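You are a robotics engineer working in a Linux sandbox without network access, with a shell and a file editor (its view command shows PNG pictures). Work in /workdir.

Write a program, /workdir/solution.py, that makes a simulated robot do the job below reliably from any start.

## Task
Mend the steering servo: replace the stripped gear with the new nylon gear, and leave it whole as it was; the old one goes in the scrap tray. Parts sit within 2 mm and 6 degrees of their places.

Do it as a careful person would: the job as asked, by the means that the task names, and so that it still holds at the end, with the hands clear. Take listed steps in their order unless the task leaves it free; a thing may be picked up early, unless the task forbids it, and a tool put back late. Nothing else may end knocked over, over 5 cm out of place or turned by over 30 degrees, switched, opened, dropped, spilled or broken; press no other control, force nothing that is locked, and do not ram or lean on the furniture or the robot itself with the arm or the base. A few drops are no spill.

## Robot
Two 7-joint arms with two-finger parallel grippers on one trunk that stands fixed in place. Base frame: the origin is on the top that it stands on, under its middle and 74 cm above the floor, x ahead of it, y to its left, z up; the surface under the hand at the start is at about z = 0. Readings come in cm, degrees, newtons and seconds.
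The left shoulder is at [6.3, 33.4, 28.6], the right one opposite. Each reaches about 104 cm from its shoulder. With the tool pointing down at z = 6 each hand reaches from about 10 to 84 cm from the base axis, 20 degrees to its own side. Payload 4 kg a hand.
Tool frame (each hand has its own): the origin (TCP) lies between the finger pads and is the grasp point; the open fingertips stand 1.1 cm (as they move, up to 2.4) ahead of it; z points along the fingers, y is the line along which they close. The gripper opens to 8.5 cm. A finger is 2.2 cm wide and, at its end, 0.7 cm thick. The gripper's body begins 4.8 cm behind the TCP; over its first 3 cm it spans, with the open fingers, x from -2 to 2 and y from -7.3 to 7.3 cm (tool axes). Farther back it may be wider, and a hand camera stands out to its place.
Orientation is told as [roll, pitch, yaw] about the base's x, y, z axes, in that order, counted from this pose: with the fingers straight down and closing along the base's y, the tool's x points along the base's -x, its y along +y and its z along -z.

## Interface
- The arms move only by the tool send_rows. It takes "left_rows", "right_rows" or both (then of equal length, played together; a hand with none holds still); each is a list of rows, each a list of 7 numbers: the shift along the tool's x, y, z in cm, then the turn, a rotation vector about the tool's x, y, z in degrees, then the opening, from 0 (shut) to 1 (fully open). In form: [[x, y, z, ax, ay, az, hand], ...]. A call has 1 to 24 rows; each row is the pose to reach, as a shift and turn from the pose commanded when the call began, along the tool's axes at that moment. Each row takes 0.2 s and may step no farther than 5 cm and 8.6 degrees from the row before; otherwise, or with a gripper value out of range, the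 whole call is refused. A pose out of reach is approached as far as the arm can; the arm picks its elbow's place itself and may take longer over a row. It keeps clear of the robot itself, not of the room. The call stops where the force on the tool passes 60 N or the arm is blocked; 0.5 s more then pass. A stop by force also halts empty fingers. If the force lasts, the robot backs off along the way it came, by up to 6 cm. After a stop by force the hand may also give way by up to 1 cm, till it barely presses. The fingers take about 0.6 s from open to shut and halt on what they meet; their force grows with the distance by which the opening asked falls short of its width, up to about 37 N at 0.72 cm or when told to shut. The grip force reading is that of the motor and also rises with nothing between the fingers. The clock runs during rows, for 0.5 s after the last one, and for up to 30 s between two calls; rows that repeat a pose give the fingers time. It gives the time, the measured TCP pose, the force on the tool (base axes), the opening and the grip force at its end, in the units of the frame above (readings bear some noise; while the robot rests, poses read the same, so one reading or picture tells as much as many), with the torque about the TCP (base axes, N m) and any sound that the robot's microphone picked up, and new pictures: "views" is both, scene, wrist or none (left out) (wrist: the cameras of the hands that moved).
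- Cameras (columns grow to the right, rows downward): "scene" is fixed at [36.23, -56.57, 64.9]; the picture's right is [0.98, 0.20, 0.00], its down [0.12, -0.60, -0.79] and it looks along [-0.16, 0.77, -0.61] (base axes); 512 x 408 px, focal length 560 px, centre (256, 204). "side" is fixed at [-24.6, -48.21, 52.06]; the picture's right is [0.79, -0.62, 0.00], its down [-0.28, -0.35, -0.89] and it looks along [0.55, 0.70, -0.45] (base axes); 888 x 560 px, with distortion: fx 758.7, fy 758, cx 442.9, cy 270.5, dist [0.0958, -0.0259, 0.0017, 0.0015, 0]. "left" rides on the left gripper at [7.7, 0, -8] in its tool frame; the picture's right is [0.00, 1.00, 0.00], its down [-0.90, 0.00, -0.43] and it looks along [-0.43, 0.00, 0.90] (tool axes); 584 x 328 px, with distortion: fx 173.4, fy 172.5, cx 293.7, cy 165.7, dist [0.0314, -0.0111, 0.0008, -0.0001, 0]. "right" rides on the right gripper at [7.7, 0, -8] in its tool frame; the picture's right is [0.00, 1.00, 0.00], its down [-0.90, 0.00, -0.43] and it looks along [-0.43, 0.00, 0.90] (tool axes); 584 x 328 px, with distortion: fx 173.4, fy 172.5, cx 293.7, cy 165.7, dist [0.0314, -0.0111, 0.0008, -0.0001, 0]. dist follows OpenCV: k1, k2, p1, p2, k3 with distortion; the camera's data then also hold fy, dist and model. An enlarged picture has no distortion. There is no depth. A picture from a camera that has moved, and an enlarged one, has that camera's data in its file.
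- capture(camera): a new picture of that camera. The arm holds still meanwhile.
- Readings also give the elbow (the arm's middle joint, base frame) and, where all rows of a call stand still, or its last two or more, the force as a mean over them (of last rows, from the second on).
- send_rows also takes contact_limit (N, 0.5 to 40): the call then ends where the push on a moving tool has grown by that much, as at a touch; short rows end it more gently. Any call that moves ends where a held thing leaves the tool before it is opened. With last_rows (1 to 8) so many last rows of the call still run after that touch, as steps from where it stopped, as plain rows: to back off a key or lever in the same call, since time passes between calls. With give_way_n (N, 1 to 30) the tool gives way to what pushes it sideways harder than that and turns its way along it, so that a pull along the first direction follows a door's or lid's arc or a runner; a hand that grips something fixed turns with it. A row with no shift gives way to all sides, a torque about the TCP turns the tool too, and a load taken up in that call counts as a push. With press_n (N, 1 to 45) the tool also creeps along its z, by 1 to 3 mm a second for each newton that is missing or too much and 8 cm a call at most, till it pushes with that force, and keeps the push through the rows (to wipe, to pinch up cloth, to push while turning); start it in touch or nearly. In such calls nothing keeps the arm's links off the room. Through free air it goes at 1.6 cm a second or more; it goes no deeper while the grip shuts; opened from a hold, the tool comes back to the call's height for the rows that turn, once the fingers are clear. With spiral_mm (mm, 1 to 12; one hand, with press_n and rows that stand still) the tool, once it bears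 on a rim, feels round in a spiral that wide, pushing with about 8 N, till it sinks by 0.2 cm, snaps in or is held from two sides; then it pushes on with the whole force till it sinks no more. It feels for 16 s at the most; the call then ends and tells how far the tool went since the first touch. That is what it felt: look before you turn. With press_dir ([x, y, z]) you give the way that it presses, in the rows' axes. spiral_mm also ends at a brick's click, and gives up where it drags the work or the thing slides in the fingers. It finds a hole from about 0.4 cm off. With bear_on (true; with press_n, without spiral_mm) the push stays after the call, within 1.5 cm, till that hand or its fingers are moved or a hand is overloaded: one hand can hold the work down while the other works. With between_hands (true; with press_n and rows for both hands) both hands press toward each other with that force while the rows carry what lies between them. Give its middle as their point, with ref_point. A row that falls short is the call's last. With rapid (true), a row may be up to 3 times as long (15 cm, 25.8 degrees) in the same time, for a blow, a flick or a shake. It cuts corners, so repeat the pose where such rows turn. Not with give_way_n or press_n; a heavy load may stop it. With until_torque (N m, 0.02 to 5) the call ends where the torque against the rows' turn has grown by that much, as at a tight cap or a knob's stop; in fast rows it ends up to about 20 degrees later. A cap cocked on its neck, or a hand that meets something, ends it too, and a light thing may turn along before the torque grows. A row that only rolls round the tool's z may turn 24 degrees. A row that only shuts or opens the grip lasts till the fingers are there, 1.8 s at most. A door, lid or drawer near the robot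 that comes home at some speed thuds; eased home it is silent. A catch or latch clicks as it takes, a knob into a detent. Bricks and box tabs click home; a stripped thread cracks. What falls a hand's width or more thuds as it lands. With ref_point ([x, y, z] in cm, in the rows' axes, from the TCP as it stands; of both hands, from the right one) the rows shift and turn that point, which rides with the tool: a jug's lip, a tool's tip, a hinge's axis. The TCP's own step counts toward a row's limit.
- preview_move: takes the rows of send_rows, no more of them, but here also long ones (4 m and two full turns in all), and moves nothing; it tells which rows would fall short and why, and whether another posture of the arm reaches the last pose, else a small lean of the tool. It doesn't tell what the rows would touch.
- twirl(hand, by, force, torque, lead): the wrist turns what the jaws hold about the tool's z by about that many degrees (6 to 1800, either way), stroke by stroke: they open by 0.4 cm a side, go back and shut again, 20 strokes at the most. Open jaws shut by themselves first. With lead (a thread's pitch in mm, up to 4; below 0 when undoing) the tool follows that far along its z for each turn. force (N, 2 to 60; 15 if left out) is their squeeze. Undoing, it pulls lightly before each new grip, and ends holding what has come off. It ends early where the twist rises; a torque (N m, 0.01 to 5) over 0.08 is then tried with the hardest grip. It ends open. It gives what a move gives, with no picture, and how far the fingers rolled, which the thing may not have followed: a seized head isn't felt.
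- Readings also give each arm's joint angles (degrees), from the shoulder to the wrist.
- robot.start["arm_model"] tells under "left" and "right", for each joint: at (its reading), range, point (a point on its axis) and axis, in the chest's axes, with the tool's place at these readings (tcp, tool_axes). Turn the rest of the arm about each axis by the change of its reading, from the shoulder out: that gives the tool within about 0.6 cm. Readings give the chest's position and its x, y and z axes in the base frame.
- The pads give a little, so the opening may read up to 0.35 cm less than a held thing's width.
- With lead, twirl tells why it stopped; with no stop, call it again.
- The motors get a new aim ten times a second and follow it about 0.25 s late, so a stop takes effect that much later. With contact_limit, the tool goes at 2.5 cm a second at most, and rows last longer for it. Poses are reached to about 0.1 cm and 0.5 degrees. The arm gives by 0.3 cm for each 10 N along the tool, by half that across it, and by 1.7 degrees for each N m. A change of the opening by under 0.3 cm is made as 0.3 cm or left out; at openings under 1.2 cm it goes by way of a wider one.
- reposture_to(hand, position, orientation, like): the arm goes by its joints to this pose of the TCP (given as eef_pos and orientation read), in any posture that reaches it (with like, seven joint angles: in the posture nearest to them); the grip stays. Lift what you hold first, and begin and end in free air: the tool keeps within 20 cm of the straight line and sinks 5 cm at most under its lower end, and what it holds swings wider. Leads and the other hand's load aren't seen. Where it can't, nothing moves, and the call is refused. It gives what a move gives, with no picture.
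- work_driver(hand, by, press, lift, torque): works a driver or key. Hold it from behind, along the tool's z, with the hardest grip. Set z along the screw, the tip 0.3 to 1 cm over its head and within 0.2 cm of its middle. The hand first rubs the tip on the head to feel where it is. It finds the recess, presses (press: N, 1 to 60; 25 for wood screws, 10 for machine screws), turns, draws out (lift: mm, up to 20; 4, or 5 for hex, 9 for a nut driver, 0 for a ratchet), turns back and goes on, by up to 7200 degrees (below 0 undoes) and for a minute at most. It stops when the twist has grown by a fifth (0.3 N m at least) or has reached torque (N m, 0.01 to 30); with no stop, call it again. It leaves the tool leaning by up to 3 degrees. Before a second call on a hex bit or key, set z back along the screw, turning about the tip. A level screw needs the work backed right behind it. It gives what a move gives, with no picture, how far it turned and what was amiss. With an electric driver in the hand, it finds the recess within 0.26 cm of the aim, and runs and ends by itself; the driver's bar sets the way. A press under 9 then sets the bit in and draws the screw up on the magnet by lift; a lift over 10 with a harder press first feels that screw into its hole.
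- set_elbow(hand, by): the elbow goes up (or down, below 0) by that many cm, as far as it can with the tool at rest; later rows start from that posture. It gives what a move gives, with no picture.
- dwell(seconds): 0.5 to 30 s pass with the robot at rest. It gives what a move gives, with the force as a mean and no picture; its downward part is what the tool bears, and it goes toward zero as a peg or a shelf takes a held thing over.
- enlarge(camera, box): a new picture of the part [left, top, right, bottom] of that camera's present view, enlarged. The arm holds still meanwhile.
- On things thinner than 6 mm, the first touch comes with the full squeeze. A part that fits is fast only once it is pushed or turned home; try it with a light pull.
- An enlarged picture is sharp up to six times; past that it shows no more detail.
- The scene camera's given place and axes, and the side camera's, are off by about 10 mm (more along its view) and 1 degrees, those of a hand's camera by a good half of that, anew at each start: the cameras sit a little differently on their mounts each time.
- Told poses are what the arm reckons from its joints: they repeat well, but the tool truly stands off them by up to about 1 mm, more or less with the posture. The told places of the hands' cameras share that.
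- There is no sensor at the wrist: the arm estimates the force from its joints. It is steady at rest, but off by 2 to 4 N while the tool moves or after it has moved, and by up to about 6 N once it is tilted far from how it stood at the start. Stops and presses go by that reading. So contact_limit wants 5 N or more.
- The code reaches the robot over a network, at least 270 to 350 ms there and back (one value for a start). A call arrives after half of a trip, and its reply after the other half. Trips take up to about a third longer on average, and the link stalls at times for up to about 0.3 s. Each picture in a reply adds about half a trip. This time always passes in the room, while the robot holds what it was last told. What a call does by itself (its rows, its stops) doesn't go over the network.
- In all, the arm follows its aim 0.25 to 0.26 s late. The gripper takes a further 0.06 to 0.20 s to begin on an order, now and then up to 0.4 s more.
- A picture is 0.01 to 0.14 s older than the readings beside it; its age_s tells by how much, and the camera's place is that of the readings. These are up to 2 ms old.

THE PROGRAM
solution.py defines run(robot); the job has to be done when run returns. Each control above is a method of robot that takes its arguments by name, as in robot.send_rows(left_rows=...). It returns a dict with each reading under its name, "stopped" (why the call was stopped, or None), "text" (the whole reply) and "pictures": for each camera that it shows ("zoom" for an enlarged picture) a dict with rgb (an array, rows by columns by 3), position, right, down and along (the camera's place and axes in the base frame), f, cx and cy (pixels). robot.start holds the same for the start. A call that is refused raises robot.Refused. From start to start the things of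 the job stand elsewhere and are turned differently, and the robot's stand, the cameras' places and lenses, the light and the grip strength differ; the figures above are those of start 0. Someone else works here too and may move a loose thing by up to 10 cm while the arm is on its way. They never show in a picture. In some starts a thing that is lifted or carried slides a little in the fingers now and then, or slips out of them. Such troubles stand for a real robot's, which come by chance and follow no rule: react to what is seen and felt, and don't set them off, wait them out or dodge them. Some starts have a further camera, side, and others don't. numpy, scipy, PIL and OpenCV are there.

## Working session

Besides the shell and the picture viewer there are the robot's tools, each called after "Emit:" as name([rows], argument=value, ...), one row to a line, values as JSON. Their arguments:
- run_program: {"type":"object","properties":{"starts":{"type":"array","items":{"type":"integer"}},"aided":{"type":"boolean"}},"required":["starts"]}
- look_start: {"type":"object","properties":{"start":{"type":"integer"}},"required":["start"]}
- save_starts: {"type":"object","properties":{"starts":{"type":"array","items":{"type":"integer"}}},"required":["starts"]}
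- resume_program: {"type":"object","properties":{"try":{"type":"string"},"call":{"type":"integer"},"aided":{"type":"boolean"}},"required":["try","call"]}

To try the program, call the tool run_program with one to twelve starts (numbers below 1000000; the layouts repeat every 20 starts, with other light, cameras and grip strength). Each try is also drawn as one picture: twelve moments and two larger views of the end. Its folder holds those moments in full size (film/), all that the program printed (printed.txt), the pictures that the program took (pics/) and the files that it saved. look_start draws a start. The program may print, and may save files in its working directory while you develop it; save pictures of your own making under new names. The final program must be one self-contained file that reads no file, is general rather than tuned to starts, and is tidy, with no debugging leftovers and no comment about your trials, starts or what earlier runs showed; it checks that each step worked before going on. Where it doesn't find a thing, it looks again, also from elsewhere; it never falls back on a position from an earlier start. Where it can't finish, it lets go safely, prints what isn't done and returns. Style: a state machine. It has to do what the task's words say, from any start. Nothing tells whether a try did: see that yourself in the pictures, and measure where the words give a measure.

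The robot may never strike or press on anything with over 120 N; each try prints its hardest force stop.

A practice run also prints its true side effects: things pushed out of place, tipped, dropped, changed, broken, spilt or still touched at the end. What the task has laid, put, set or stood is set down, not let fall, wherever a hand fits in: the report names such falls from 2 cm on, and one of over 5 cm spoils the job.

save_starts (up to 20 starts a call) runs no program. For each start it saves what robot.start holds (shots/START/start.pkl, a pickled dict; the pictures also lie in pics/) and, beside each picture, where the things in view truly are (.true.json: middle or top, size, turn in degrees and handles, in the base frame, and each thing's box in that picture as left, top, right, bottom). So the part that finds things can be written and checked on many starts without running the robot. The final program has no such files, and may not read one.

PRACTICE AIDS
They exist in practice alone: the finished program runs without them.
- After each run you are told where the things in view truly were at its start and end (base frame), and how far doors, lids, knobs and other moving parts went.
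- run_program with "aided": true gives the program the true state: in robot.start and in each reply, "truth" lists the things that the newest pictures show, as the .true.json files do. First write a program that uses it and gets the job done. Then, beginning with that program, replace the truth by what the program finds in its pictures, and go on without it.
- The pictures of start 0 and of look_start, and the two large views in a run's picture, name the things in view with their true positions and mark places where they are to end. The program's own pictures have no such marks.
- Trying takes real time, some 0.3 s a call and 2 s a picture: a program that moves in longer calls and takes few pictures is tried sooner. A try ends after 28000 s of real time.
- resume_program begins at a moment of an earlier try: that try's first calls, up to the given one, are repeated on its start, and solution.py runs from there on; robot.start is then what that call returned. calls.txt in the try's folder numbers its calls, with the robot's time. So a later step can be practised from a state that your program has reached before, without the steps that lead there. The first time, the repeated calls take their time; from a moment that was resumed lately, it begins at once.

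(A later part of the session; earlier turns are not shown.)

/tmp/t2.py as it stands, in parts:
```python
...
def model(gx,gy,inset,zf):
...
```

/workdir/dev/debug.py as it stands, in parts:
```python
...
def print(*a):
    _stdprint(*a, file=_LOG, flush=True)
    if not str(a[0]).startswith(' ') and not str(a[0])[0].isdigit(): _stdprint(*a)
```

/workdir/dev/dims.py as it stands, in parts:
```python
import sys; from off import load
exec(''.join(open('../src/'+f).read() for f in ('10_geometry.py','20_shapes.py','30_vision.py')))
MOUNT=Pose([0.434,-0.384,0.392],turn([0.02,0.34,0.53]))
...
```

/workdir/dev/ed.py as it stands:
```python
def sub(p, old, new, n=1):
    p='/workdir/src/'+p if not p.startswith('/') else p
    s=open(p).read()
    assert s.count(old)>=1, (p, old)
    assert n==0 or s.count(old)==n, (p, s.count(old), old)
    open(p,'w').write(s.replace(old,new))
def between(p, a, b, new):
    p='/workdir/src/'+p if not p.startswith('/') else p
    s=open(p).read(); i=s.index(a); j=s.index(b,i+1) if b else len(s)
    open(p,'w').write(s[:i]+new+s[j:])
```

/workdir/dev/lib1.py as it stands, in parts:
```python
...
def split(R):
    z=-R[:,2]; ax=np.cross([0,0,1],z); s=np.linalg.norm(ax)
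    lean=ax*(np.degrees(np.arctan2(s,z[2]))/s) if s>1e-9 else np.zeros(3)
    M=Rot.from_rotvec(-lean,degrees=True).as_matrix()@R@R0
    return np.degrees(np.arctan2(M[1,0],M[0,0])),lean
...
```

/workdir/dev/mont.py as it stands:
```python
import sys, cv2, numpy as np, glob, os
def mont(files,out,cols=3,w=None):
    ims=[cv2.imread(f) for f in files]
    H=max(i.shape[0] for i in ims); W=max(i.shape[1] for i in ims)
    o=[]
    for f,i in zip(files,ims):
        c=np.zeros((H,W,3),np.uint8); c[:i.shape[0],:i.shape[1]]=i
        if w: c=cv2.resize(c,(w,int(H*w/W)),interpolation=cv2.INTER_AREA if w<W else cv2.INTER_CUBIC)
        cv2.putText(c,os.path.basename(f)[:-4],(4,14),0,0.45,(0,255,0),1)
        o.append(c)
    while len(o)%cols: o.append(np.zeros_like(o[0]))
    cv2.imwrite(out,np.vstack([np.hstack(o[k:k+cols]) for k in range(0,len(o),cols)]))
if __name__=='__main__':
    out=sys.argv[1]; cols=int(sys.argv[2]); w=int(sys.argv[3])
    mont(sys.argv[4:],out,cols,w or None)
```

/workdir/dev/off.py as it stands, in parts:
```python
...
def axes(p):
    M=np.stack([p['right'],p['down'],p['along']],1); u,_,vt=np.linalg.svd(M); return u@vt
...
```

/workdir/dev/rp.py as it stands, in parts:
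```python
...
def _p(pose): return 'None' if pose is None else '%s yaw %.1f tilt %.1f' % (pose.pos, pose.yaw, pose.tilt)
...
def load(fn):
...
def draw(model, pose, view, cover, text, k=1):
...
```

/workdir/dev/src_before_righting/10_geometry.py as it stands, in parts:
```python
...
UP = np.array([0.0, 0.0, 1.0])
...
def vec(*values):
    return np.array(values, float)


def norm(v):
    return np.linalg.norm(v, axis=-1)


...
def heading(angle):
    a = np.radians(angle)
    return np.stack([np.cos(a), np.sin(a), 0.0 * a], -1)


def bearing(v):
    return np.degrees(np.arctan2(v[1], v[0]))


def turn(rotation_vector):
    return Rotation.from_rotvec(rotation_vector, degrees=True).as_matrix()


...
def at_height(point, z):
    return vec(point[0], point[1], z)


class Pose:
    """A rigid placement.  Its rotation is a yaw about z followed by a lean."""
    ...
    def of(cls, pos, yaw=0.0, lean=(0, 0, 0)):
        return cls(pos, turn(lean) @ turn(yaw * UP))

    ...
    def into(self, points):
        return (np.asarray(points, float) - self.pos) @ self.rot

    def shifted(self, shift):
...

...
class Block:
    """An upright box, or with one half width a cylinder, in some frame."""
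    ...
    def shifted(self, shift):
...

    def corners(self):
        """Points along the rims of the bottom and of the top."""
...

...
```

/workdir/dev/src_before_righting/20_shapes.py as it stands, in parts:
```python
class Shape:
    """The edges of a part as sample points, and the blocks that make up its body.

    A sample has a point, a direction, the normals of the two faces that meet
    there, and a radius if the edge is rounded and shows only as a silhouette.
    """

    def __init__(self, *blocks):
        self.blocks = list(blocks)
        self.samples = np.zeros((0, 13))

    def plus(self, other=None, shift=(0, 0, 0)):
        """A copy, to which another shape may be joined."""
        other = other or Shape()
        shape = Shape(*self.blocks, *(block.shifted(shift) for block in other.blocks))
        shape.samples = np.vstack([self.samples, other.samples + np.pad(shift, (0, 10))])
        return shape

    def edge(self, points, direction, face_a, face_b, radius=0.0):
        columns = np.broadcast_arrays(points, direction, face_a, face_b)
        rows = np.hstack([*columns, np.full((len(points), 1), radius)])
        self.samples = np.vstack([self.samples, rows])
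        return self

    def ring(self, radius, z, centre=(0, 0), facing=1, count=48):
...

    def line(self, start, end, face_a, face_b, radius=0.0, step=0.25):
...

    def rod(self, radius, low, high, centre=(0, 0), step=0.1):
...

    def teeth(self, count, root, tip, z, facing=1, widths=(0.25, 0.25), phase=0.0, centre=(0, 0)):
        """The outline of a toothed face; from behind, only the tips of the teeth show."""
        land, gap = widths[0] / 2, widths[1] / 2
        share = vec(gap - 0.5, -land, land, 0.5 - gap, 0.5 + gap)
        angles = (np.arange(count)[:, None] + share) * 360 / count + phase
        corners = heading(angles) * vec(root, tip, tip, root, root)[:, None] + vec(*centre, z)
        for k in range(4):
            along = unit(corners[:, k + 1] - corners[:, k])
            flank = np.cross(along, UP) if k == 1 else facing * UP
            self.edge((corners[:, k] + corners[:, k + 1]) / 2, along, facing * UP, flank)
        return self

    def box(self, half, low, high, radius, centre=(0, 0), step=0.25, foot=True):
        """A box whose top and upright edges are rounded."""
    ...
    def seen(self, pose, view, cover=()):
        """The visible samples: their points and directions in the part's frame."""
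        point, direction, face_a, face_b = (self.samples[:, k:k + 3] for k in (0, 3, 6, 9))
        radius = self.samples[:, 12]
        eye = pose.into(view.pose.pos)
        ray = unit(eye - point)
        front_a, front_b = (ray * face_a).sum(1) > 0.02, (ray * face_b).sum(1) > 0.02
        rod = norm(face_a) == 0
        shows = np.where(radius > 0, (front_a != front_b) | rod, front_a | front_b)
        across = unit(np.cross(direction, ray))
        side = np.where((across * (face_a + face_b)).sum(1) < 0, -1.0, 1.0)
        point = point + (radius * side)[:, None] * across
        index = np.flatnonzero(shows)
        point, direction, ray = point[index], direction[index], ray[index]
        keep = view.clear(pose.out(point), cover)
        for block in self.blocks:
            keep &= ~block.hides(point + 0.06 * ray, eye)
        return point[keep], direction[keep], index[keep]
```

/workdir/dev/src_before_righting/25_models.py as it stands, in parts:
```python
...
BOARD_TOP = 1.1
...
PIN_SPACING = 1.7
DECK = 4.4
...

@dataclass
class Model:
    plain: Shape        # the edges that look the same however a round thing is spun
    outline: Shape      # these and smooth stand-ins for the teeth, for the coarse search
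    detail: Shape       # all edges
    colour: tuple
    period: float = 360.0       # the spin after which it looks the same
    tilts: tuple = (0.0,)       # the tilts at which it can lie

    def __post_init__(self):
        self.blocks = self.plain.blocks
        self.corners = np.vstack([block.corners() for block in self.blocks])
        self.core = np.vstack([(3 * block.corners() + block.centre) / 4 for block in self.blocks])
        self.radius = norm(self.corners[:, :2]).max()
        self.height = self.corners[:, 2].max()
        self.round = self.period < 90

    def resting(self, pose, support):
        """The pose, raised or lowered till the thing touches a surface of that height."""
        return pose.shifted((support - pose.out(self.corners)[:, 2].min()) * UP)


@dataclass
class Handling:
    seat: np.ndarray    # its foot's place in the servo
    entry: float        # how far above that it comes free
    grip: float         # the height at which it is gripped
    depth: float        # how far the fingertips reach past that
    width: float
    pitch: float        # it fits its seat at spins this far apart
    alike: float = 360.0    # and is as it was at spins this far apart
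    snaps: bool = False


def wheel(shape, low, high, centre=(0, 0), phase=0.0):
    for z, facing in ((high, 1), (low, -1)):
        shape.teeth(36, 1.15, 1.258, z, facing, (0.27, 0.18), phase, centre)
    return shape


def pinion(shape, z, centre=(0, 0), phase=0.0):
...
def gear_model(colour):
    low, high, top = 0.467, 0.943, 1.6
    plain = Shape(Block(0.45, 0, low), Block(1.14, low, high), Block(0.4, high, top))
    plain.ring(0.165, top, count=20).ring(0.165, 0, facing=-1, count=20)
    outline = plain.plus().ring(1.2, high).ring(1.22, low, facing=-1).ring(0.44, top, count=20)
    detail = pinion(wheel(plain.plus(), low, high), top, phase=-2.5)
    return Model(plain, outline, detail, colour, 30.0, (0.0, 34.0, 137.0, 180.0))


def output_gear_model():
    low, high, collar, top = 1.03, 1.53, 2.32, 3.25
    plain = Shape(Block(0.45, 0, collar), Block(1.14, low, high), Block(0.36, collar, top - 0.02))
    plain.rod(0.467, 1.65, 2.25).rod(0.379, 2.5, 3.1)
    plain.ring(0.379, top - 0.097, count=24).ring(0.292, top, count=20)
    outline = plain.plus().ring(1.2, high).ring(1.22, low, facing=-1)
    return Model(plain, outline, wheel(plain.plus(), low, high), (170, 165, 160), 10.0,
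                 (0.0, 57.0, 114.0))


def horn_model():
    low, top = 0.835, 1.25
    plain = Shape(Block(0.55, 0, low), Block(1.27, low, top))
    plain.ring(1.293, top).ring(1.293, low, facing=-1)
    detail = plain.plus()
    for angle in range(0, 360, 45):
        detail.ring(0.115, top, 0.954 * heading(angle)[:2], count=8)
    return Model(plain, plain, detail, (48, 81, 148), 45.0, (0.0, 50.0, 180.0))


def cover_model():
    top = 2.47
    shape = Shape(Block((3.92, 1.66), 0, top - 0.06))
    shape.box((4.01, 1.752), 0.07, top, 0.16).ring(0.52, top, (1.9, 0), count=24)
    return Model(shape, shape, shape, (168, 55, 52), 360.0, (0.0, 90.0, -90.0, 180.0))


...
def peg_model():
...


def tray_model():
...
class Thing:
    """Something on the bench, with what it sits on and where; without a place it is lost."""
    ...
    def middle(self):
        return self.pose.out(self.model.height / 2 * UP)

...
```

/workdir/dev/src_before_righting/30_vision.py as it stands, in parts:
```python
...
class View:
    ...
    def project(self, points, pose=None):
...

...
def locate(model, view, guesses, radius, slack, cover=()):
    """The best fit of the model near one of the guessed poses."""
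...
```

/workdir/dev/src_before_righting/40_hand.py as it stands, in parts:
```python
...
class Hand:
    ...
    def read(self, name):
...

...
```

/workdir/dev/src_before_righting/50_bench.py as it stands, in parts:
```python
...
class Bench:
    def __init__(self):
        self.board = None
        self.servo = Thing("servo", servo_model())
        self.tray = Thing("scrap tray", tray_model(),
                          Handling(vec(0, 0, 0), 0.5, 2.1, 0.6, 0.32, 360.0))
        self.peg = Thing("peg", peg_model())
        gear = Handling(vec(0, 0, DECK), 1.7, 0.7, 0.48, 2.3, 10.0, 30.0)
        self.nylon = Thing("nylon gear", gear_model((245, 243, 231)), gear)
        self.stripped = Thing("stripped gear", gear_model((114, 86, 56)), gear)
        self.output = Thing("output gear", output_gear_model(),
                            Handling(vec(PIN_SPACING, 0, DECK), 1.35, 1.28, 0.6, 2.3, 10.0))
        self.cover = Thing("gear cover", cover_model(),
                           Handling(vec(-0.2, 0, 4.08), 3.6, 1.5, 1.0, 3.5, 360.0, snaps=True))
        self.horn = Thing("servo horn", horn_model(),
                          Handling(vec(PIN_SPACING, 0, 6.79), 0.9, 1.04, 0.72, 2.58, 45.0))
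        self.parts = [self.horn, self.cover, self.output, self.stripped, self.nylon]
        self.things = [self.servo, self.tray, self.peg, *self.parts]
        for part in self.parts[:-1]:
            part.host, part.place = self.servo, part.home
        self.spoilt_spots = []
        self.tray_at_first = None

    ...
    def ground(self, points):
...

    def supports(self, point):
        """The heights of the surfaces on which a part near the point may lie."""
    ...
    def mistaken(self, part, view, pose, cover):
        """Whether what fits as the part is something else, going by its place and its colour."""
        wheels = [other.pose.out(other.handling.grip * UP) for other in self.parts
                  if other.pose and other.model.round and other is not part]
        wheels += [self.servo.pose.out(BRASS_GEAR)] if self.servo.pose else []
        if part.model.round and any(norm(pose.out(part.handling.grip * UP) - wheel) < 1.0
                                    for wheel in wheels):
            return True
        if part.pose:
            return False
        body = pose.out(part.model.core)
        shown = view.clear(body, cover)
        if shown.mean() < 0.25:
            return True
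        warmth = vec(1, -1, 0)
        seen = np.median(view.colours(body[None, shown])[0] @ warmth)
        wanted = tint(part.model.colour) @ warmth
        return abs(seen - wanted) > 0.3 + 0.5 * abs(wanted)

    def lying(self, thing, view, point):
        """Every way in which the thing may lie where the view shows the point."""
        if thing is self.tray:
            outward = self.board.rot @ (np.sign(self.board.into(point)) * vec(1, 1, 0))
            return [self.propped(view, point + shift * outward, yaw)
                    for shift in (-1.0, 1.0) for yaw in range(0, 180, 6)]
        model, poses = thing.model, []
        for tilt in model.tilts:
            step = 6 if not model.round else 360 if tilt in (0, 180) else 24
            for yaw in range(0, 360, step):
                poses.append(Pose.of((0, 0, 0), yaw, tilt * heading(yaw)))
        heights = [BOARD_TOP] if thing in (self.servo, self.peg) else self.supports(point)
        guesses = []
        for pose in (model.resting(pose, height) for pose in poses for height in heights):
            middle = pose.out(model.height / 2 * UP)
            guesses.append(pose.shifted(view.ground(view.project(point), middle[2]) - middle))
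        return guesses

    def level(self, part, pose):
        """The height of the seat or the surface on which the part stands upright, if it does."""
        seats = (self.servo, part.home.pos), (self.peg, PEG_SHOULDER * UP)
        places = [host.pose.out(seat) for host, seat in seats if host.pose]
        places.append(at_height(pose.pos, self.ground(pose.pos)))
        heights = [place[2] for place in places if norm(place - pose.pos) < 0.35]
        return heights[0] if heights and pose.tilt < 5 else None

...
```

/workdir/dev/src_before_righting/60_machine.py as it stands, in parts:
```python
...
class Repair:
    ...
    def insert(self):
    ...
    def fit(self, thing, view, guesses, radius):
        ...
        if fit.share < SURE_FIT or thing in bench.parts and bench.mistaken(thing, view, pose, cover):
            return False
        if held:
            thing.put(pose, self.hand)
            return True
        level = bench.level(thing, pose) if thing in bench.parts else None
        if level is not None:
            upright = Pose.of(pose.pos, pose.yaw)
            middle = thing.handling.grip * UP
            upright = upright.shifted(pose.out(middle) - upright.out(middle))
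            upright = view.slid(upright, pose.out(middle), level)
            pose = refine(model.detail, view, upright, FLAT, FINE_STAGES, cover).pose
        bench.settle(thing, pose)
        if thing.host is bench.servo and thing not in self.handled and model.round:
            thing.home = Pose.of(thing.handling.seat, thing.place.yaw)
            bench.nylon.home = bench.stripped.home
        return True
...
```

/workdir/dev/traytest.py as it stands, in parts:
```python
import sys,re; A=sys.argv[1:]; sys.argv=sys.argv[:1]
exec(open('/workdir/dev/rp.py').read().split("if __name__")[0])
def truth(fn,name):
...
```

View /workdir/runs/024_start131/L061.jpg

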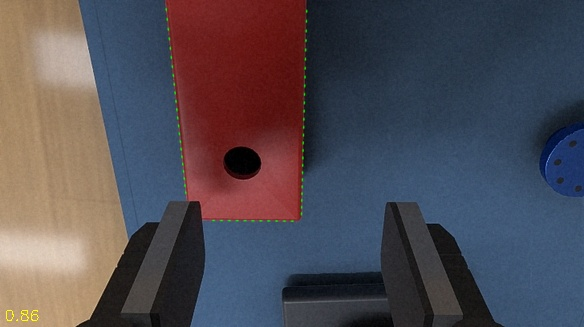

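View /workdir/runs/024_start121/L019.jpg

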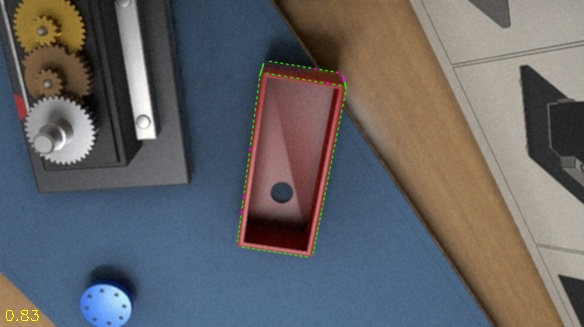

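```bash
cd /workdir && cat > /tmp/e1.py <<'EOF'
import sys; sys.path.insert(0,'/workdir/dev')
from ed import *
M='25_models.py'
between(M,"@dataclass\nclass Model:","def wheel(",'''@dataclass
class Model:
    plain: Shape        # the edges that look the same however a round thing is spun
    outline: Shape      # these and smooth stand-ins for the teeth, for the coarse search
    detail: Shape       # all edges
    colour: tuple
    period: float = 360.0       # the spin after which it looks the same
    tilts: tuple = (0,)         # the tilts at which it can be set down

    def __post_init__(self):
        self.blocks = self.plain.blocks
        self.corners = np.vstack([block.corners() for block in self.blocks])
        self.core = np.vstack([(3 * block.corners() + block.centre) / 4 for block in self.blocks])
        self.hull = np.vstack([self.corners, self.detail.samples[:, :3]])
        self.radius = norm(self.corners[:, :2]).max()
        self.height = self.corners[:, 2].max()
        self.middle = self.height / 2 * UP
        self.round = self.period < 90

    def bottom(self, pose):
        return pose.out(self.hull)[:, 2].min()

    def lying(self, rot, place):
        """The pose in which the thing, so turned, lies with its middle over the place."""
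        pose = Pose(place - rot @ self.middle, rot)
        return pose.shifted((place[2] - self.bottom(pose)) * UP)

    def footprint(self, pose):
        """An upright frame under the thing's middle, and how far it extends along its axes."""
        frame = Pose.of(at_height(pose.out(self.middle), self.bottom(pose)), bearing(pose.rot[:, 0]))
        return frame, np.abs(frame.into(pose.out(self.corners))[:, :2]).max(0)


@dataclass
class Grip:
    height: float       # the place on the thing's axis
    width: float
    depth: float        # how far the fingertips reach past that place
    spin: float = 0.0   # of the line along which the fingers close, from the thing's y
    floor: float = 0.2  # how far the fingertips stay above the thing's lowest point


@dataclass
class Handling:
    seat: np.ndarray    # its foot's place in the servo
    entry: float        # how far above that it comes free
    grip: Grip
    spare: Grip = None  # for when it lies so that the usual grip is not to be had
    pitch: float = 360.0    # it fits its seat at spins this far apart
    alike: float = 360.0    # and is as it was at spins this far apart
    snaps: bool = False


''')
sub(M,"    return Model(plain, outline, detail, colour, 30.0, (0.0, 34.0, 137.0, 180.0))",
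      "    return Model(plain, outline, detail, colour, 30.0, (0, 34, 66, 138, 180))")
sub(M,'''    return Model(plain, outline, wheel(plain.plus(), low, high), (170, 165, 160), 10.0,
                 (0.0, 57.0, 114.0))''','''    detail = wheel(plain.plus(), low, high)
    return Model(plain, outline, detail, (170, 165, 160), 10.0, (0, 57, 115, 180))''')
sub(M,'''    plain = Shape(Block(0.55, 0, low), Block(1.27, low, top))
    plain.ring(1.293, top).ring(1.293, low, facing=-1)
''','''    plain = Shape(Block(0.6, 0.02, low), Block(1.27, low, top))
    plain.ring(1.293, top).ring(1.293, low, facing=-1)
    plain.ring(0.64, 0, facing=-1, count=24).ring(0.39, 0, facing=-1, count=20)
''')
sub(M,"45.0, (0.0, 50.0, 180.0))","45.0, (0, 50, 78, 180))")
sub(M,'''    shape = Shape(Block((3.92, 1.66), 0, top - 0.06))
    shape.box((4.01, 1.752), 0.07, top, 0.16).ring(0.52, top, (1.9, 0), count=24)
    return Model(shape, shape, shape, (168, 55, 52), 360.0, (0.0, 90.0, -90.0, 180.0))''',
'''    shape = Shape(Block((3.92, 1.66), 0.02, top - 0.06))
    shape.box((4.01, 1.752), 0.07, top, 0.16).ring(0.52, top, (1.9, 0), count=24)
    hollow = vec(3.72, 1.46, 0)
    for angle in range(0, 360, 90):
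        out, along = heading(angle), heading(angle + 90.0)
        shape.line(hollow * (out - along), hollow * (out + along), -UP, -UP)
    return Model(shape, shape, shape, (168, 55, 52), 360.0, (0, 90, 180))''')
sub(M,"        return self.pose.out(self.model.height / 2 * UP)","        return self.pose.out(self.model.middle)")

B='50_bench.py'
between(B,"        self.tray = Thing(","        self.parts = [",'''        self.tray = Thing("scrap tray", tray_model(), Handling(0 * UP, 0.5, Grip(2.1, 0.32, 0.6)))
        self.peg = Thing("peg", peg_model())
        gear = Handling(DECK * UP, 1.7, Grip(0.7, 2.3, 0.48), pitch=10.0, alike=30.0)
        self.nylon = Thing("nylon gear", gear_model((245, 243, 231)), gear)
        self.stripped = Thing("stripped gear", gear_model((114, 86, 56)), gear)
        self.output = Thing("output gear", output_gear_model(), Handling(
            vec(PIN_SPACING, 0, DECK), 1.35, Grip(1.28, 2.3, 0.6), pitch=10.0))
        self.cover = Thing("gear cover", cover_model(), Handling(
            vec(-0.2, 0, 4.08), 3.6, Grip(1.5, 3.5, 1.0), Grip(1.3, 8.02, 1.0, 90.0), snaps=True))
        self.horn = Thing("servo horn", horn_model(), Handling(
            vec(PIN_SPACING, 0, 6.79), 0.9, Grip(1.04, 2.58, 0.72), Grip(0.25, 1.28, 0.45, floor=0.58),
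            pitch=45.0))
''')
sub(B,"other.handling.grip * UP","other.handling.grip.height * UP")
sub(B,"part.handling.grip * UP) - wheel","part.handling.grip.height * UP) - wheel")
between(B,"        model, poses = thing.model, []","    def level(",'''        model, turns = thing.model, []
        for tilt in {*model.tilts, *[90] * (thing in self.parts)}:
            flat = tilt in (0, 180)
            step = 6 if not model.round else 360 if flat else 24
            hinges = (0,) if flat or model.round else (0, 90, 180, 270)
            turns += [turn(yaw * UP) @ turn(tilt * heading(hinge))
                      for yaw in range(0, 360, step) for hinge in hinges]
        heights = self.supports(point) if thing in self.parts else [BOARD_TOP]
        guesses = []
        for pose in (model.lying(rot, height * UP) for rot in turns for height in heights):
            middle = pose.out(model.middle)
            guesses.append(pose.shifted(view.ground(view.project(point), middle[2]) - middle))
        return guesses

''')
S='60_machine.py'
sub(S,"thing.handling.grip * UP","thing.handling.grip.height * UP",2)
EOF
python /tmp/e1.py && cat > /tmp/t1.py <<'EOF'
exec(open('/workdir/dev/rp.py').read().split("if __name__")[0])
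import sys
B.board=Pose((30,10,0))
ims=[]
for fn in sys.argv[1:]:
    d=load('/workdir/runs/'+fn+'.pkl'); th=d['thing']; v=d['view']
    g=d['guesses'][0]; pt=g.out(th.model.middle)
    for t in B.things: t.host=t.place=None
    hs=sorted({round(th.model.bottom(x)+0.0,0) for x in d['guesses']})
    B.supports=lambda p:[1.1 if h==1 else h for h in hs]
    G=B.lying(th,v,pt); t=time.time()
    f=locate(th.model,v,G,d['radius'],d['slack'],d['cover'])
    print(fn,th.name,len(G),hs,'was %.2f'%d['share'],_p(d['result']),'| now %.2f'%f.share,_p(f.pose),'bottom %.2f'%th.model.bottom(f.pose),'%.1fs'%(time.time()-t))
    ims.append(draw(th.model,f.pose,v,d['cover'],fn))
while len(ims)%3: ims.append(ims[0]*0)
cv2.imwrite('/tmp/m.png',np.vstack([np.hstack(ims[i:i+3]) for i in range(0,len(ims),3)])[...,::-1])
EOF
awk '/left the fingers|slipped/{f=1} f&&/share/{print FILENAME, $0}' runs/024_start119/log.txt | head; for r in 120 122 123 127; do awk '/left the fingers|slipped/{f=1} f&&/tilt 1[0-9][0-9]/&&/share/{print FILENAME, $0}' runs/024_start$r/log.txt | head -4; done
```

```text
runs/024_start119/log.txt       L056 n=240 share 0.90 [43.74 16.63  1.16] yaw -138.7 tilt 1.1 (0.6s)
runs/024_start119/log.txt       L057 n=1 share 0.86 [43.78 16.68  1.2 ] yaw -138.8 tilt 0.8 (0.1s)
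runs/024_start119/log.txt       L058 n=1 share 0.88 [43.77 16.69  1.18] yaw -138.9 tilt 0.2 (0.1s)
runs/024_start119/log.txt       L059 n=1 share 0.66 [31.41 14.48  1.1 ] yaw -138.1 tilt 0.0 (0.1s)
runs/024_start119/log.txt       L060 n=1 share 0.83 [29.26 12.5  11.19] yaw -138.0 tilt 1.0 (0.1s)
runs/024_start119/log.txt       L061 n=1 share 0.83 [31.53 14.66  9.45] yaw -137.9 tilt 0.2 (0.1s)
runs/024_start119/log.txt       L062 n=1 share 0.79 [31.36 14.55  1.1 ] yaw -138.3 tilt 0.0 (0.1s)
runs/024_start119/log.txt       L063 n=1 share 0.84 [31.5  14.7   5.21] yaw -138.4 tilt 1.2 (0.1s)
runs/024_start119/log.txt       L064 n=1 share 0.91 [38.04  7.49  1.02] yaw -98.3 tilt 0.7 (0.2s)
runs/024_start119/log.txt       L065 n=1 share 0.92 [38.1   7.49  1.15] yaw -98.1 tilt 0.8 (0.2s)
runs/024_start120/log.txt       L018 n=240 share 0.63 [27.32 10.18  3.63] yaw -146.0 tilt 177.9 (0.7s)
runs/024_start120/log.txt       L019 n=240 share 0.74 [21.23 23.31  3.52] yaw 124.4 tilt 176.4 (0.7s)
runs/024_start122/log.txt       L023 n=31 share 0.38 [26.14 -0.45  2.76] yaw 122.1 tilt 114.9 (0.7s)
runs/024_start122/log.txt       L026 n=62 share 0.16 [25.71 11.11  2.72] yaw -123.6 tilt 112.7 (0.9s)
runs/024_start122/log.txt       L027 n=31 share 0.45 [23.87  9.63  1.75] yaw -121.7 tilt 112.4 (0.7s)
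runs/024_start122/log.txt       L029 n=31 share 0.11 [25.02  4.9   2.74] yaw 72.1 tilt 114.9 (0.8s)
runs/024_start123/log.txt       L031 n=64 share 0.40 [35.84  0.1   2.55] yaw -88.5 tilt 137.2 (0.8s)
runs/024_start123/log.txt       L032 n=32 share 0.44 [35.87  0.01  2.33] yaw -104.3 tilt 137.9 (0.7s)
runs/024_start127/log.txt       L026 n=62 share 0.29 [18.83  4.59  5.31] yaw -93.3 tilt 114.2 (0.7s)
runs/024_start127/log.txt       L027 n=31 share 0.24 [31.26  6.22  2.92] yaw 2.7 tilt 117.2 (0.7s)
runs/024_start127/log.txt       L028 n=62 share 0.23 [21.87 -7.65  2.72] yaw -95.8 tilt 110.8 (0.6s)
runs/024_start127/log.txt       L029 n=62 share 0.20 [21.43 -1.98  2.69] yaw -95.5 tilt 111.8 (0.7s)
```

```bash
cd /workdir && for r in 119 122 127 128; do awk '/left the fingers|slipped/{f=1} f&&/share/&&!/n=1 /{print FILENAME, $0}' runs/024_start$r/log.txt | head -14; done
```

```text
runs/024_start119/log.txt       L056 n=240 share 0.90 [43.74 16.63  1.16] yaw -138.7 tilt 1.1 (0.6s)
runs/024_start119/log.txt       L066 n=85 share 0.24 [25.98 15.63  6.73] yaw 147.9 tilt 178.3 (0.5s)
runs/024_start119/log.txt       L067 n=17 share 0.76 [35.87  8.32  2.32] yaw 126.9 tilt 178.3 (0.5s)
runs/024_start119/log.txt       L068 n=3 share 0.76 [31.1  15.18  1.63] yaw -138.6 tilt 0.6 (0.2s)
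runs/024_start119/log.txt       L069 n=3 share 0.72 [30.96 14.87  1.18] yaw -138.5 tilt 0.5 (0.2s)
runs/024_start119/log.txt       L070 n=3 share 0.77 [31.29 14.45  1.07] yaw -138.6 tilt 0.2 (0.1s)
runs/024_start119/log.txt       L071 n=3 share 0.77 [31.33 14.49  0.95] yaw -138.7 tilt 1.2 (0.2s)
runs/024_start119/log.txt       L072 n=3 share 0.78 [31.27 14.48  1.16] yaw -138.3 tilt 0.4 (0.2s)
runs/024_start122/log.txt       L023 n=31 share 0.38 [26.14 -0.45  2.76] yaw 122.1 tilt 114.9 (0.7s)
runs/024_start122/log.txt       L024 n=31 share 0.68 [30.43  4.92  0.66] yaw -8.1 tilt 0.8 (0.7s)
runs/024_start122/log.txt       L025 n=31 share 0.17 [ 29.74 -16.45   0.44] yaw 24.2 tilt 57.7 (0.7s)
runs/024_start122/log.txt       L026 n=62 share 0.16 [25.71 11.11  2.72] yaw -123.6 tilt 112.7 (0.9s)
runs/024_start122/log.txt       L027 n=31 share 0.45 [23.87  9.63  1.75] yaw -121.7 tilt 112.4 (0.7s)
runs/024_start122/log.txt       L028 n=31 share 0.64 [30.39  4.98  0.77] yaw -7.9 tilt 0.3 (0.7s)
runs/024_start122/log.txt       L029 n=31 share 0.11 [25.02  4.9   2.74] yaw 72.1 tilt 114.9 (0.8s)
runs/024_start122/log.txt       L030 n=31 share 0.59 [22.   11.19  1.49] yaw -117.4 tilt 114.6 (0.8s)
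runs/024_start122/log.txt       L035 n=60 share 0.77 [23.02 -3.3   1.11] yaw 18.0 tilt 4.4 (0.4s)
runs/024_start122/log.txt       L039 n=60 share 0.78 [23.03 -3.3   1.12] yaw 17.9 tilt 5.2 (0.3s)
runs/024_start127/log.txt       L023 n=31 share 0.19 [27.95 -1.16  1.49] yaw 3.7 tilt 60.4 (0.6s)
runs/024_start127/log.txt       L024 n=31 share 0.68 [ 26.25 -12.1    0.75] yaw -4.3 tilt 0.8 (0.5s)
runs/024_start127/log.txt       L025 n=62 share 0.15 [23.56  0.21 -0.01] yaw 2.3 tilt 1.6 (0.6s)
runs/024_start127/log.txt       L026 n=62 share 0.29 [18.83  4.59  5.31] yaw -93.3 tilt 114.2 (0.7s)
runs/024_start127/log.txt       L027 n=31 share 0.24 [31.26  6.22  2.92] yaw 2.7 tilt 117.2 (0.7s)
runs/024_start127/log.txt       L028 n=62 share 0.23 [21.87 -7.65  2.72] yaw -95.8 tilt 110.8 (0.6s)
runs/024_start127/log.txt       L029 n=62 share 0.20 [21.43 -1.98  2.69] yaw -95.5 tilt 111.8 (0.7s)
runs/024_start127/log.txt       L030 n=62 share 0.17 [21.49 -0.56  2.79] yaw 161.6 tilt 113.7 (0.6s)
runs/024_start127/log.txt       L031 n=62 share 0.34 [19.59 13.85  1.59] yaw 87.2 tilt 107.2 (0.8s)
runs/024_start127/log.txt       L032 n=62 share 0.68 [27.64 15.88  2.75] yaw 93.5 tilt 109.0 (0.7s)
runs/024_start127/log.txt       L033 n=3 share 0.62 [31.71 17.55  0.76] yaw -90.3 tilt 0.6 (0.2s)
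runs/024_start127/log.txt       L034 n=3 share 0.67 [31.65 18.01  1.12] yaw -90.4 tilt 0.3 (0.1s)
runs/024_start127/log.txt       L035 n=3 share 0.65 [31.99 17.97  0.84] yaw -90.3 tilt 0.6 (0.1s)
runs/024_start127/log.txt       L036 n=3 share 0.71 [32.15 17.82  1.15] yaw -90.2 tilt 0.4 (0.2s)
runs/024_start128/log.txt       L047 n=31 share 0.23 [30.05  7.56  1.54] yaw -83.6 tilt 60.3 (0.7s)
runs/024_start128/log.txt       L048 n=62 share 0.16 [19.18  4.43  2.75] yaw 76.8 tilt 112.2 (0.7s)
runs/024_start128/log.txt       L049 n=62 share 0.14 [18.92  3.02  2.75] yaw 77.7 tilt 112.9 (0.8s)
runs/024_start128/log.txt       L050 n=62 share 0.18 [21.24 14.15  1.67] yaw 71.2 tilt 108.8 (0.8s)
runs/024_start128/log.txt       L051 n=62 share 0.35 [20.13  0.28  1.71] yaw -100.7 tilt 113.6 (0.6s)
runs/024_start128/log.txt       L052 n=31 share 0.20 [41.49  8.93  2.69] yaw -115.3 tilt 110.8 (0.7s)
runs/024_start128/log.txt       L053 n=31 share 0.26 [35.64  2.25  2.82] yaw -174.2 tilt 111.1 (0.7s)
runs/024_start128/log.txt       L054 n=62 share 0.38 [21.84 16.09  1.55] yaw 73.7 tilt 106.4 (0.7s)
runs/024_start128/log.txt       L055 n=62 share 0.27 [33.05 18.6   2.82] yaw 24.7 tilt 111.2 (0.7s)
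runs/024_start128/log.txt       L056 n=62 share 0.34 [23.   21.37  1.58] yaw 77.8 tilt 108.2 (0.8s)
runs/024_start128/log.txt       L057 n=31 share 0.48 [14.38  7.68  1.54] yaw -34.8 tilt 114.7 (0.5s)
runs/024_start128/log.txt       L058 n=3 share 0.60 [33.17 20.3   1.03] yaw -138.0 tilt 1.0 (0.1s)
runs/024_start128/log.txt       L059 n=3 share 0.69 [33.16 20.68  0.58] yaw -138.3 tilt 1.8 (0.1s)
runs/024_start128/log.txt       L060 n=3 share 0.65 [33.52 20.15  1.18] yaw -138.7 tilt 0.3 (0.1s)
```

```bash
cd /workdir && python dev/mont.py /tmp/m.png 3 584 runs/024_start127/L027.jpg runs/024_start127/L031.jpg runs/024_start127/L032.jpg runs/024_start122/L027.jpg runs/024_start122/L030.jpg runs/024_start128/L057.jpg runs/024_start123/L031.jpg runs/024_start123/L032.jpg runs/024_start119/L067.jpg && echo ok
```

```text
ok
```

View /tmp/m.png

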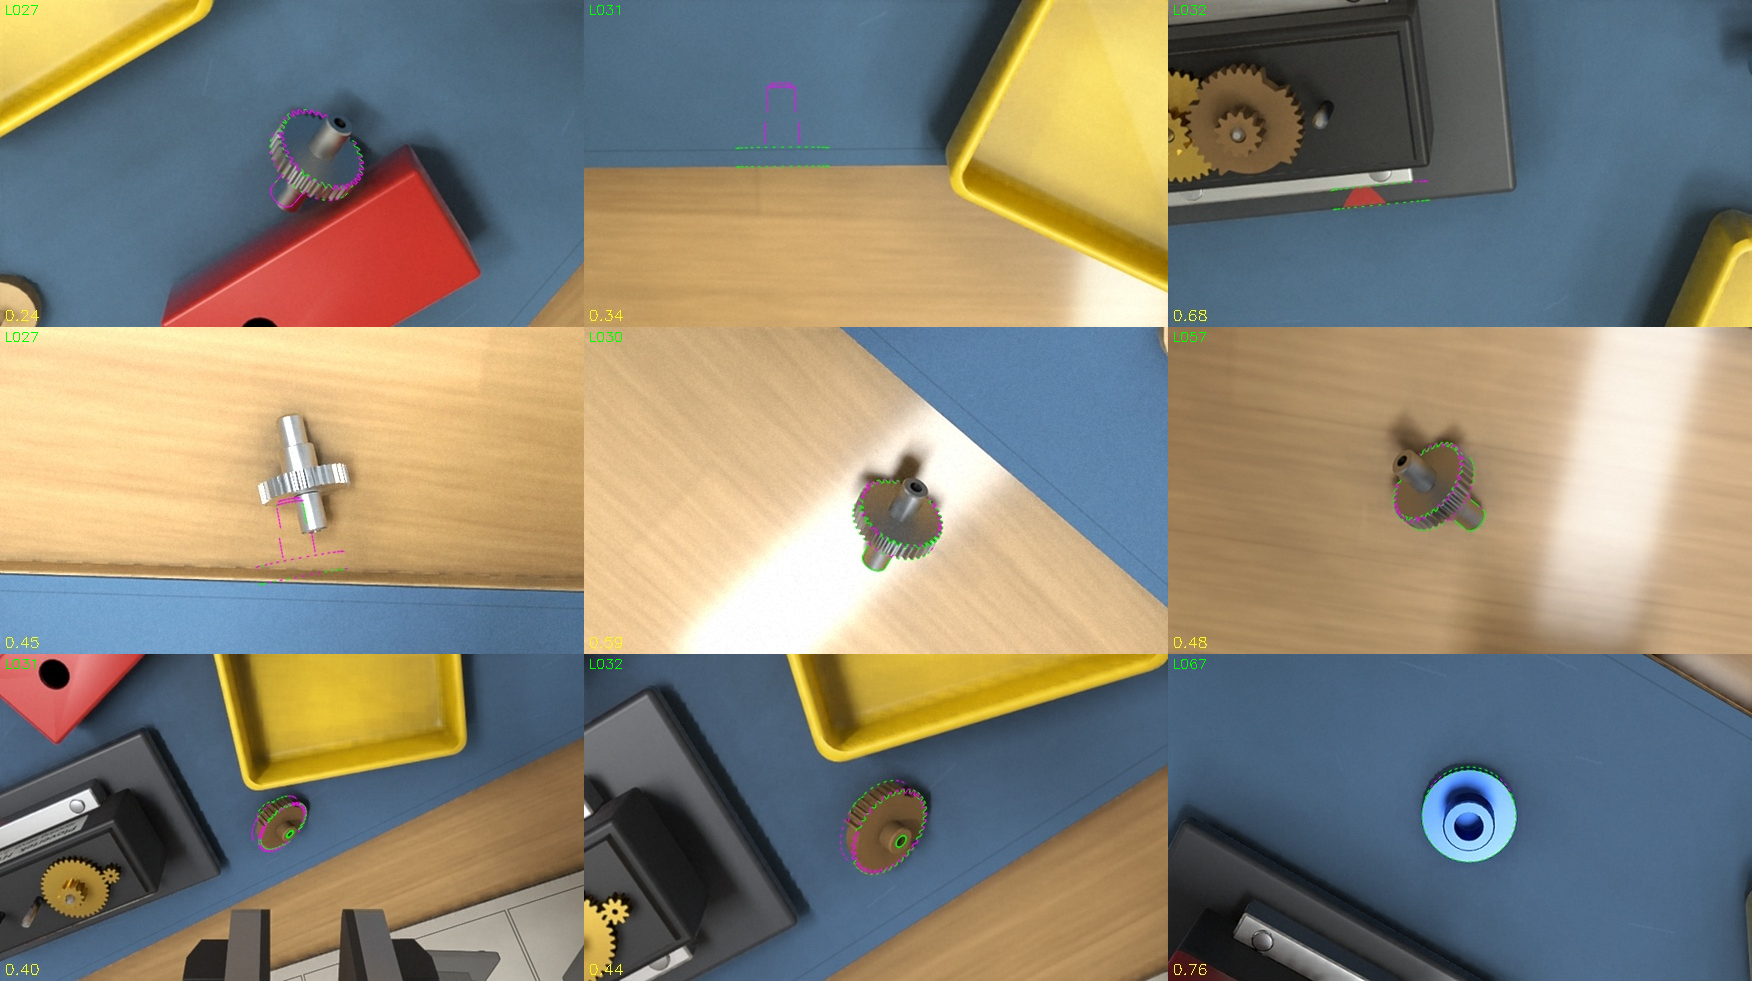

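```bash
cd /workdir && cat > /tmp/e2.py <<'EOF'
import sys; sys.path.insert(0,'/workdir/dev')
from ed import *
M='25_models.py'
sub(M,'''    plain.rod(0.467, 1.65, 2.25).rod(0.379, 2.5, 3.1)
''','''    plain.rod(0.379, 0.1, 0.9).rod(0.467, 1.65, 2.25).rod(0.379, 2.5, 3.1)
    plain.ring(0.379, 0, facing=-1, count=24).ring(0.17, 0, facing=-1, count=16)
''')
sub(M,"Shape(Block(0.45, 0, collar), Block(1.14, low, high), Block(0.36, collar, top - 0.02))","Shape(Block(0.36, 0.02, top - 0.02), Block(1.14, low, high), Block(0.45, high, collar))")
EOF
python /tmp/e2.py; cat > /tmp/t2.py <<'EOF'
exec(open('/workdir/dev/rp.py').read().split("if __name__")[0])
B.board=Pose((30,10,0))
ims=[]
for fn,pt,h in [('024_start122/L027',None,0),('024_start122/L030',None,0),('024_start127/L027',None,1.1),('024_start128/L057',None,0),('024_start123/L032',None,1.1),('024_start124/L041',None,1.1),('024_start125/L041',None,0),('024_start119/L067',None,1.1)]:
    d=load('/workdir/runs/'+fn+'.pkl'); th=d['thing']; v=d['view']
    pt=d['result'].out(th.model.middle)
    if fn=='024_start122/L027': pt=v.ground(vec(303,478),1.0)
    B.supports=lambda p:[h]
    G=[g for g in B.lying(th,v,pt) if g.tilt>100]
    f=locate(th.model,v,G,0.8,d['slack'],d['cover'])
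    print(fn,th.name,len(G),'was %.2f'%d['share'],'| now %.2f'%f.share,_p(f.pose),'bottom %.2f'%th.model.bottom(f.pose))
    im=draw(th.model,f.pose,v,d['cover'],fn,3); c=(v.project(f.pose.out(th.model.middle))*3).astype(int)
    im=np.pad(im,((220,220),(220,220),(0,0)))[c[1]:c[1]+440,c[0]:c[0]+440]
    ims.append(im)
cv2.imwrite('/tmp/m.png',np.vstack([np.hstack(ims[i:i+4]) for i in range(0,len(ims),4)])[...,::-1])
EOF
python /tmp/t2.py
```

```text
Traceback (most recent call last):
  File "/tmp/t2.py", line 11, in <module>
    print(fn,th.name,len(G),'was %.2f'%d['share'],'| now %.2f'%f.share,_p(f.pose),'bottom %.2f'%th.model.bottom(f.pose))
                                                                                                ~~~~~~~~~~~~~~~^^^^^^^^
  File "<string>", line 283, in bottom
AttributeError: 'NoneType' object has no attribute 'out'
```

```bash
cd /workdir && sed -i 's/vec(303,478)/vec(303,151)/' /tmp/t2.py && python /tmp/t2.py
```

```text
024_start122/L027 output gear 16 was 0.45 | now 0.28 [22.05 11.18  1.77] yaw -116.0 tilt 113.6 bottom 0.01
024_start122/L030 output gear 16 was 0.59 | now 0.60 [22.   11.19  1.49] yaw -117.4 tilt 114.6 bottom -0.29
024_start127/L027 output gear 16 was 0.24 | now 0.36 [31.17  6.21  3.06] yaw 2.9 tilt 116.3 bottom 1.25
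024_start128/L057 output gear 16 was 0.48 | now 0.51 [14.39  7.68  1.56] yaw -34.9 tilt 114.6 bottom -0.22
024_start123/L032 stripped gear 16 was 0.44 | now 0.44 [35.87  0.02  2.35] yaw -104.5 tilt 138.0 bottom 0.81
024_start124/L041 nylon gear 16 was 0.76 | now 0.76 [21.83  1.37  2.67] yaw -102.9 tilt 140.1 bottom 1.13
024_start125/L041 nylon gear 16 was 0.88 | now 0.88 [19.92 16.89  1.59] yaw -72.4 tilt 179.2 bottom -0.02
024_start119/L067 servo horn 1 was 0.76 | now 0.84 [35.86  8.33  2.38] yaw 140.2 tilt 179.7 bottom 1.12
```

View /tmp/m.png

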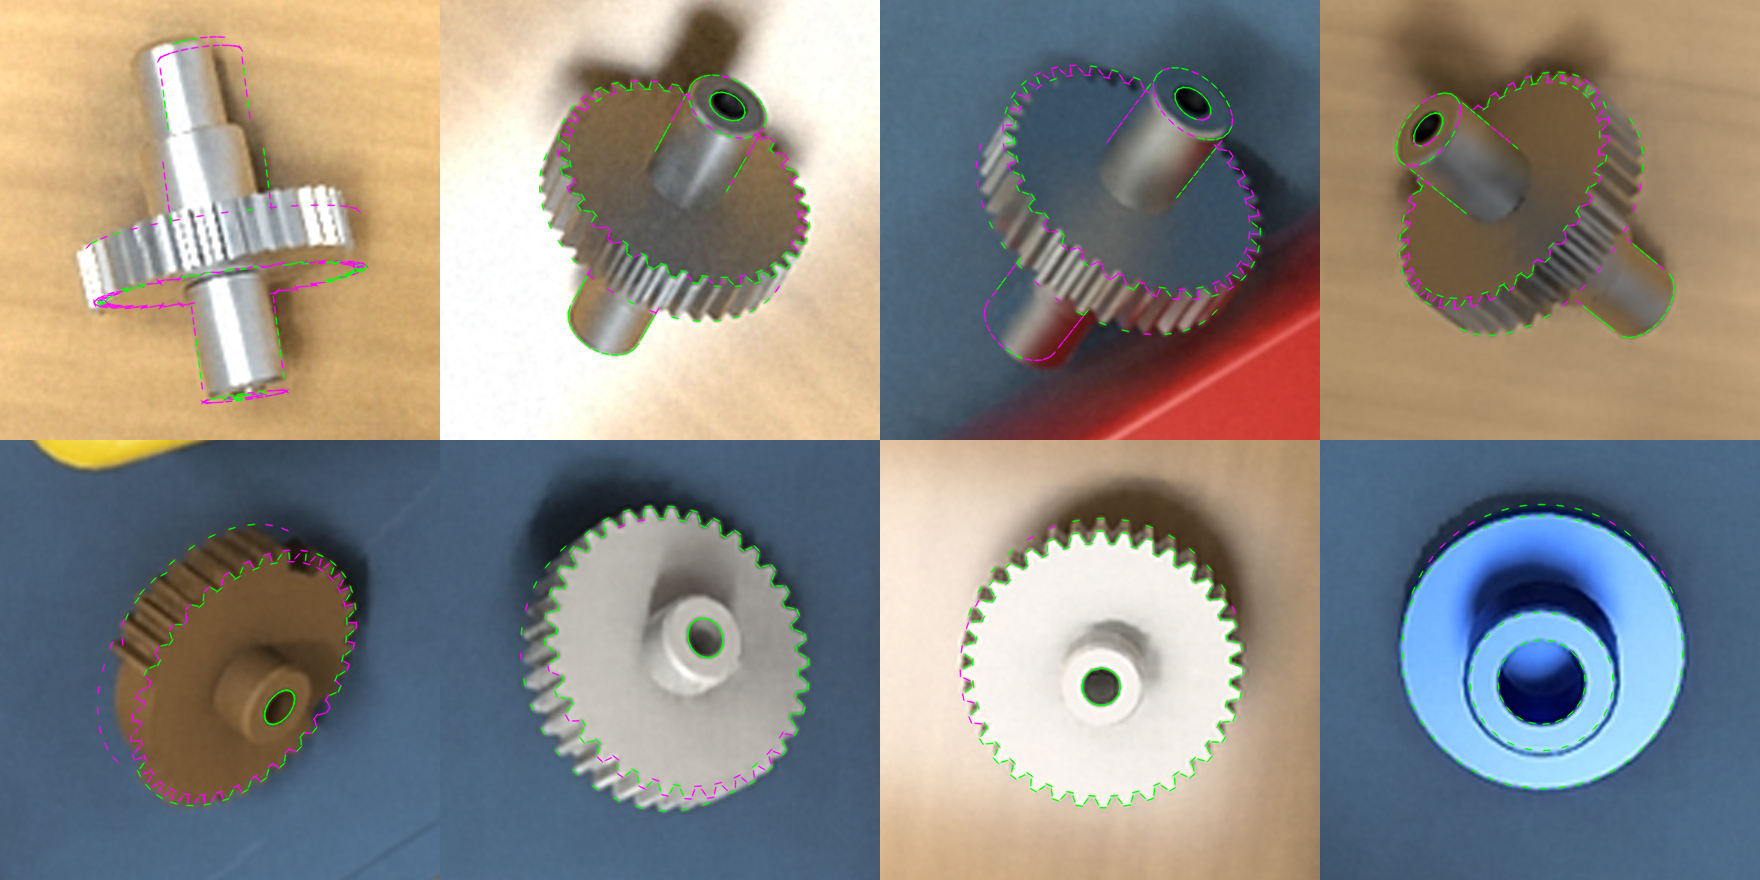

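```bash
cd /workdir && cat > /tmp/e3.py <<'EOF'
import sys; sys.path.insert(0,'/workdir/dev')
from ed import *
H='20_shapes.py'; M='25_models.py'
sub(H,'''    A sample has a point, a direction, the normals of the two faces that meet
    there, and a radius if the edge is rounded and shows only as a silhouette.
''','''    A sample has a point, a direction, the normals of the two faces that meet there,
    a radius if the edge is rounded and shows only as a silhouette, and the least
    cosine between a face's normal and the line of sight at which it shows.
''')
sub(H,"np.zeros((0, 13))","np.zeros((0, 14))")
sub(H,"np.pad(shift, (0, 10))","np.pad(shift, (0, 11))")
sub(H,'''face_b, radius=0.0):
        columns = np.broadcast_arrays(points, direction, face_a, face_b)
        rows = np.hstack([*columns, np.full((len(points), 1), radius)])''','''face_b, radius=0.0, least=0.02):
        columns = np.broadcast_arrays(points, direction, face_a, face_b)
        rows = np.hstack([*columns, np.full((len(points), 2), (radius, least))])''')
sub(H,'''            flank = np.cross(along, UP) if k == 1 else facing * UP
            self.edge((corners[:, k] + corners[:, k + 1]) / 2, along, facing * UP, flank)
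        return self
''','''            flank, least = (np.cross(along, UP), 0.02) if k == 1 else (facing * UP, 0.25)
            self.edge((corners[:, k] + corners[:, k + 1]) / 2, along, facing * UP, flank, 0.0, least)
        return self

    def ridges(self, count, radius, low, high):
        """The stripes that a ring of teeth shows from the side."""
        out = heading(np.arange(count) * 360 / count)
        for z in np.linspace(low, high, 4)[1:-1]:
            self.edge(radius * out + z * UP, UP, out, out, 0.0, 0.8)
        return self
''')
sub(H,'''        radius = self.samples[:, 12]
''','''        radius, least = self.samples[:, 12:].T
''')
sub(H,"(ray * face_a).sum(1) > 0.02, (ray * face_b).sum(1) > 0.02","(ray * face_a).sum(1) > least, (ray * face_b).sum(1) > least")
sub(M,"plain.rod(0.379, 0.1, 0.9)","plain.ridges(72, 1.25, low, high).rod(0.35, 0.1, 0.9)")
sub(M,"plain.ring(0.379, 0, facing=-1, count=24)","plain.ring(0.35, 0, facing=-1, count=24)")
sub(M,"Block(0.36, 0.02, top - 0.02)","Block(0.33, 0.02, top - 0.02)")
sub(M,'''    plain = Shape(Block(0.45, 0, low), Block(1.14, low, high), Block(0.4, high, top))
    plain.ring(0.165, top, count=20).ring(0.165, 0, facing=-1, count=20)
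''','''    plain = Shape(Block(0.33, 0.02, low), Block(1.14, low, high), Block(0.4, high, top))
    plain.ridges(72, 1.25, low, high).ring(0.165, top, count=20)
    plain.ring(0.35, 0, facing=-1, count=20).ring(0.165, 0, facing=-1, count=20)
''')
EOF
python /tmp/e3.py; python /tmp/t2.py
```

```text
024_start122/L027 output gear 16 was 0.45 | now 0.38 [21.96 11.27  1.82] yaw -118.6 tilt 114.5 bottom 0.04
024_start122/L030 output gear 16 was 0.59 | now 0.61 [22.06 11.19  1.63] yaw -117.5 tilt 114.6 bottom -0.14
024_start127/L027 output gear 16 was 0.24 | now 0.36 [31.18  6.22  3.08] yaw 2.3 tilt 115.9 bottom 1.28
024_start128/L057 output gear 16 was 0.48 | now 0.49 [14.4   7.69  1.61] yaw -33.9 tilt 114.5 bottom -0.17
024_start123/L032 stripped gear 16 was 0.44 | now 0.47 [35.87  0.02  2.36] yaw -104.3 tilt 137.9 bottom 0.82
024_start124/L041 nylon gear 16 was 0.76 | now 0.74 [21.83  1.37  2.66] yaw -102.5 tilt 140.0 bottom 1.12
024_start125/L041 nylon gear 16 was 0.88 | now 0.89 [19.92 16.89  1.58] yaw -49.2 tilt 179.1 bottom -0.03
024_start119/L067 servo horn 1 was 0.76 | now 0.84 [35.86  8.33  2.38] yaw 140.2 tilt 179.7 bottom 1.12
```

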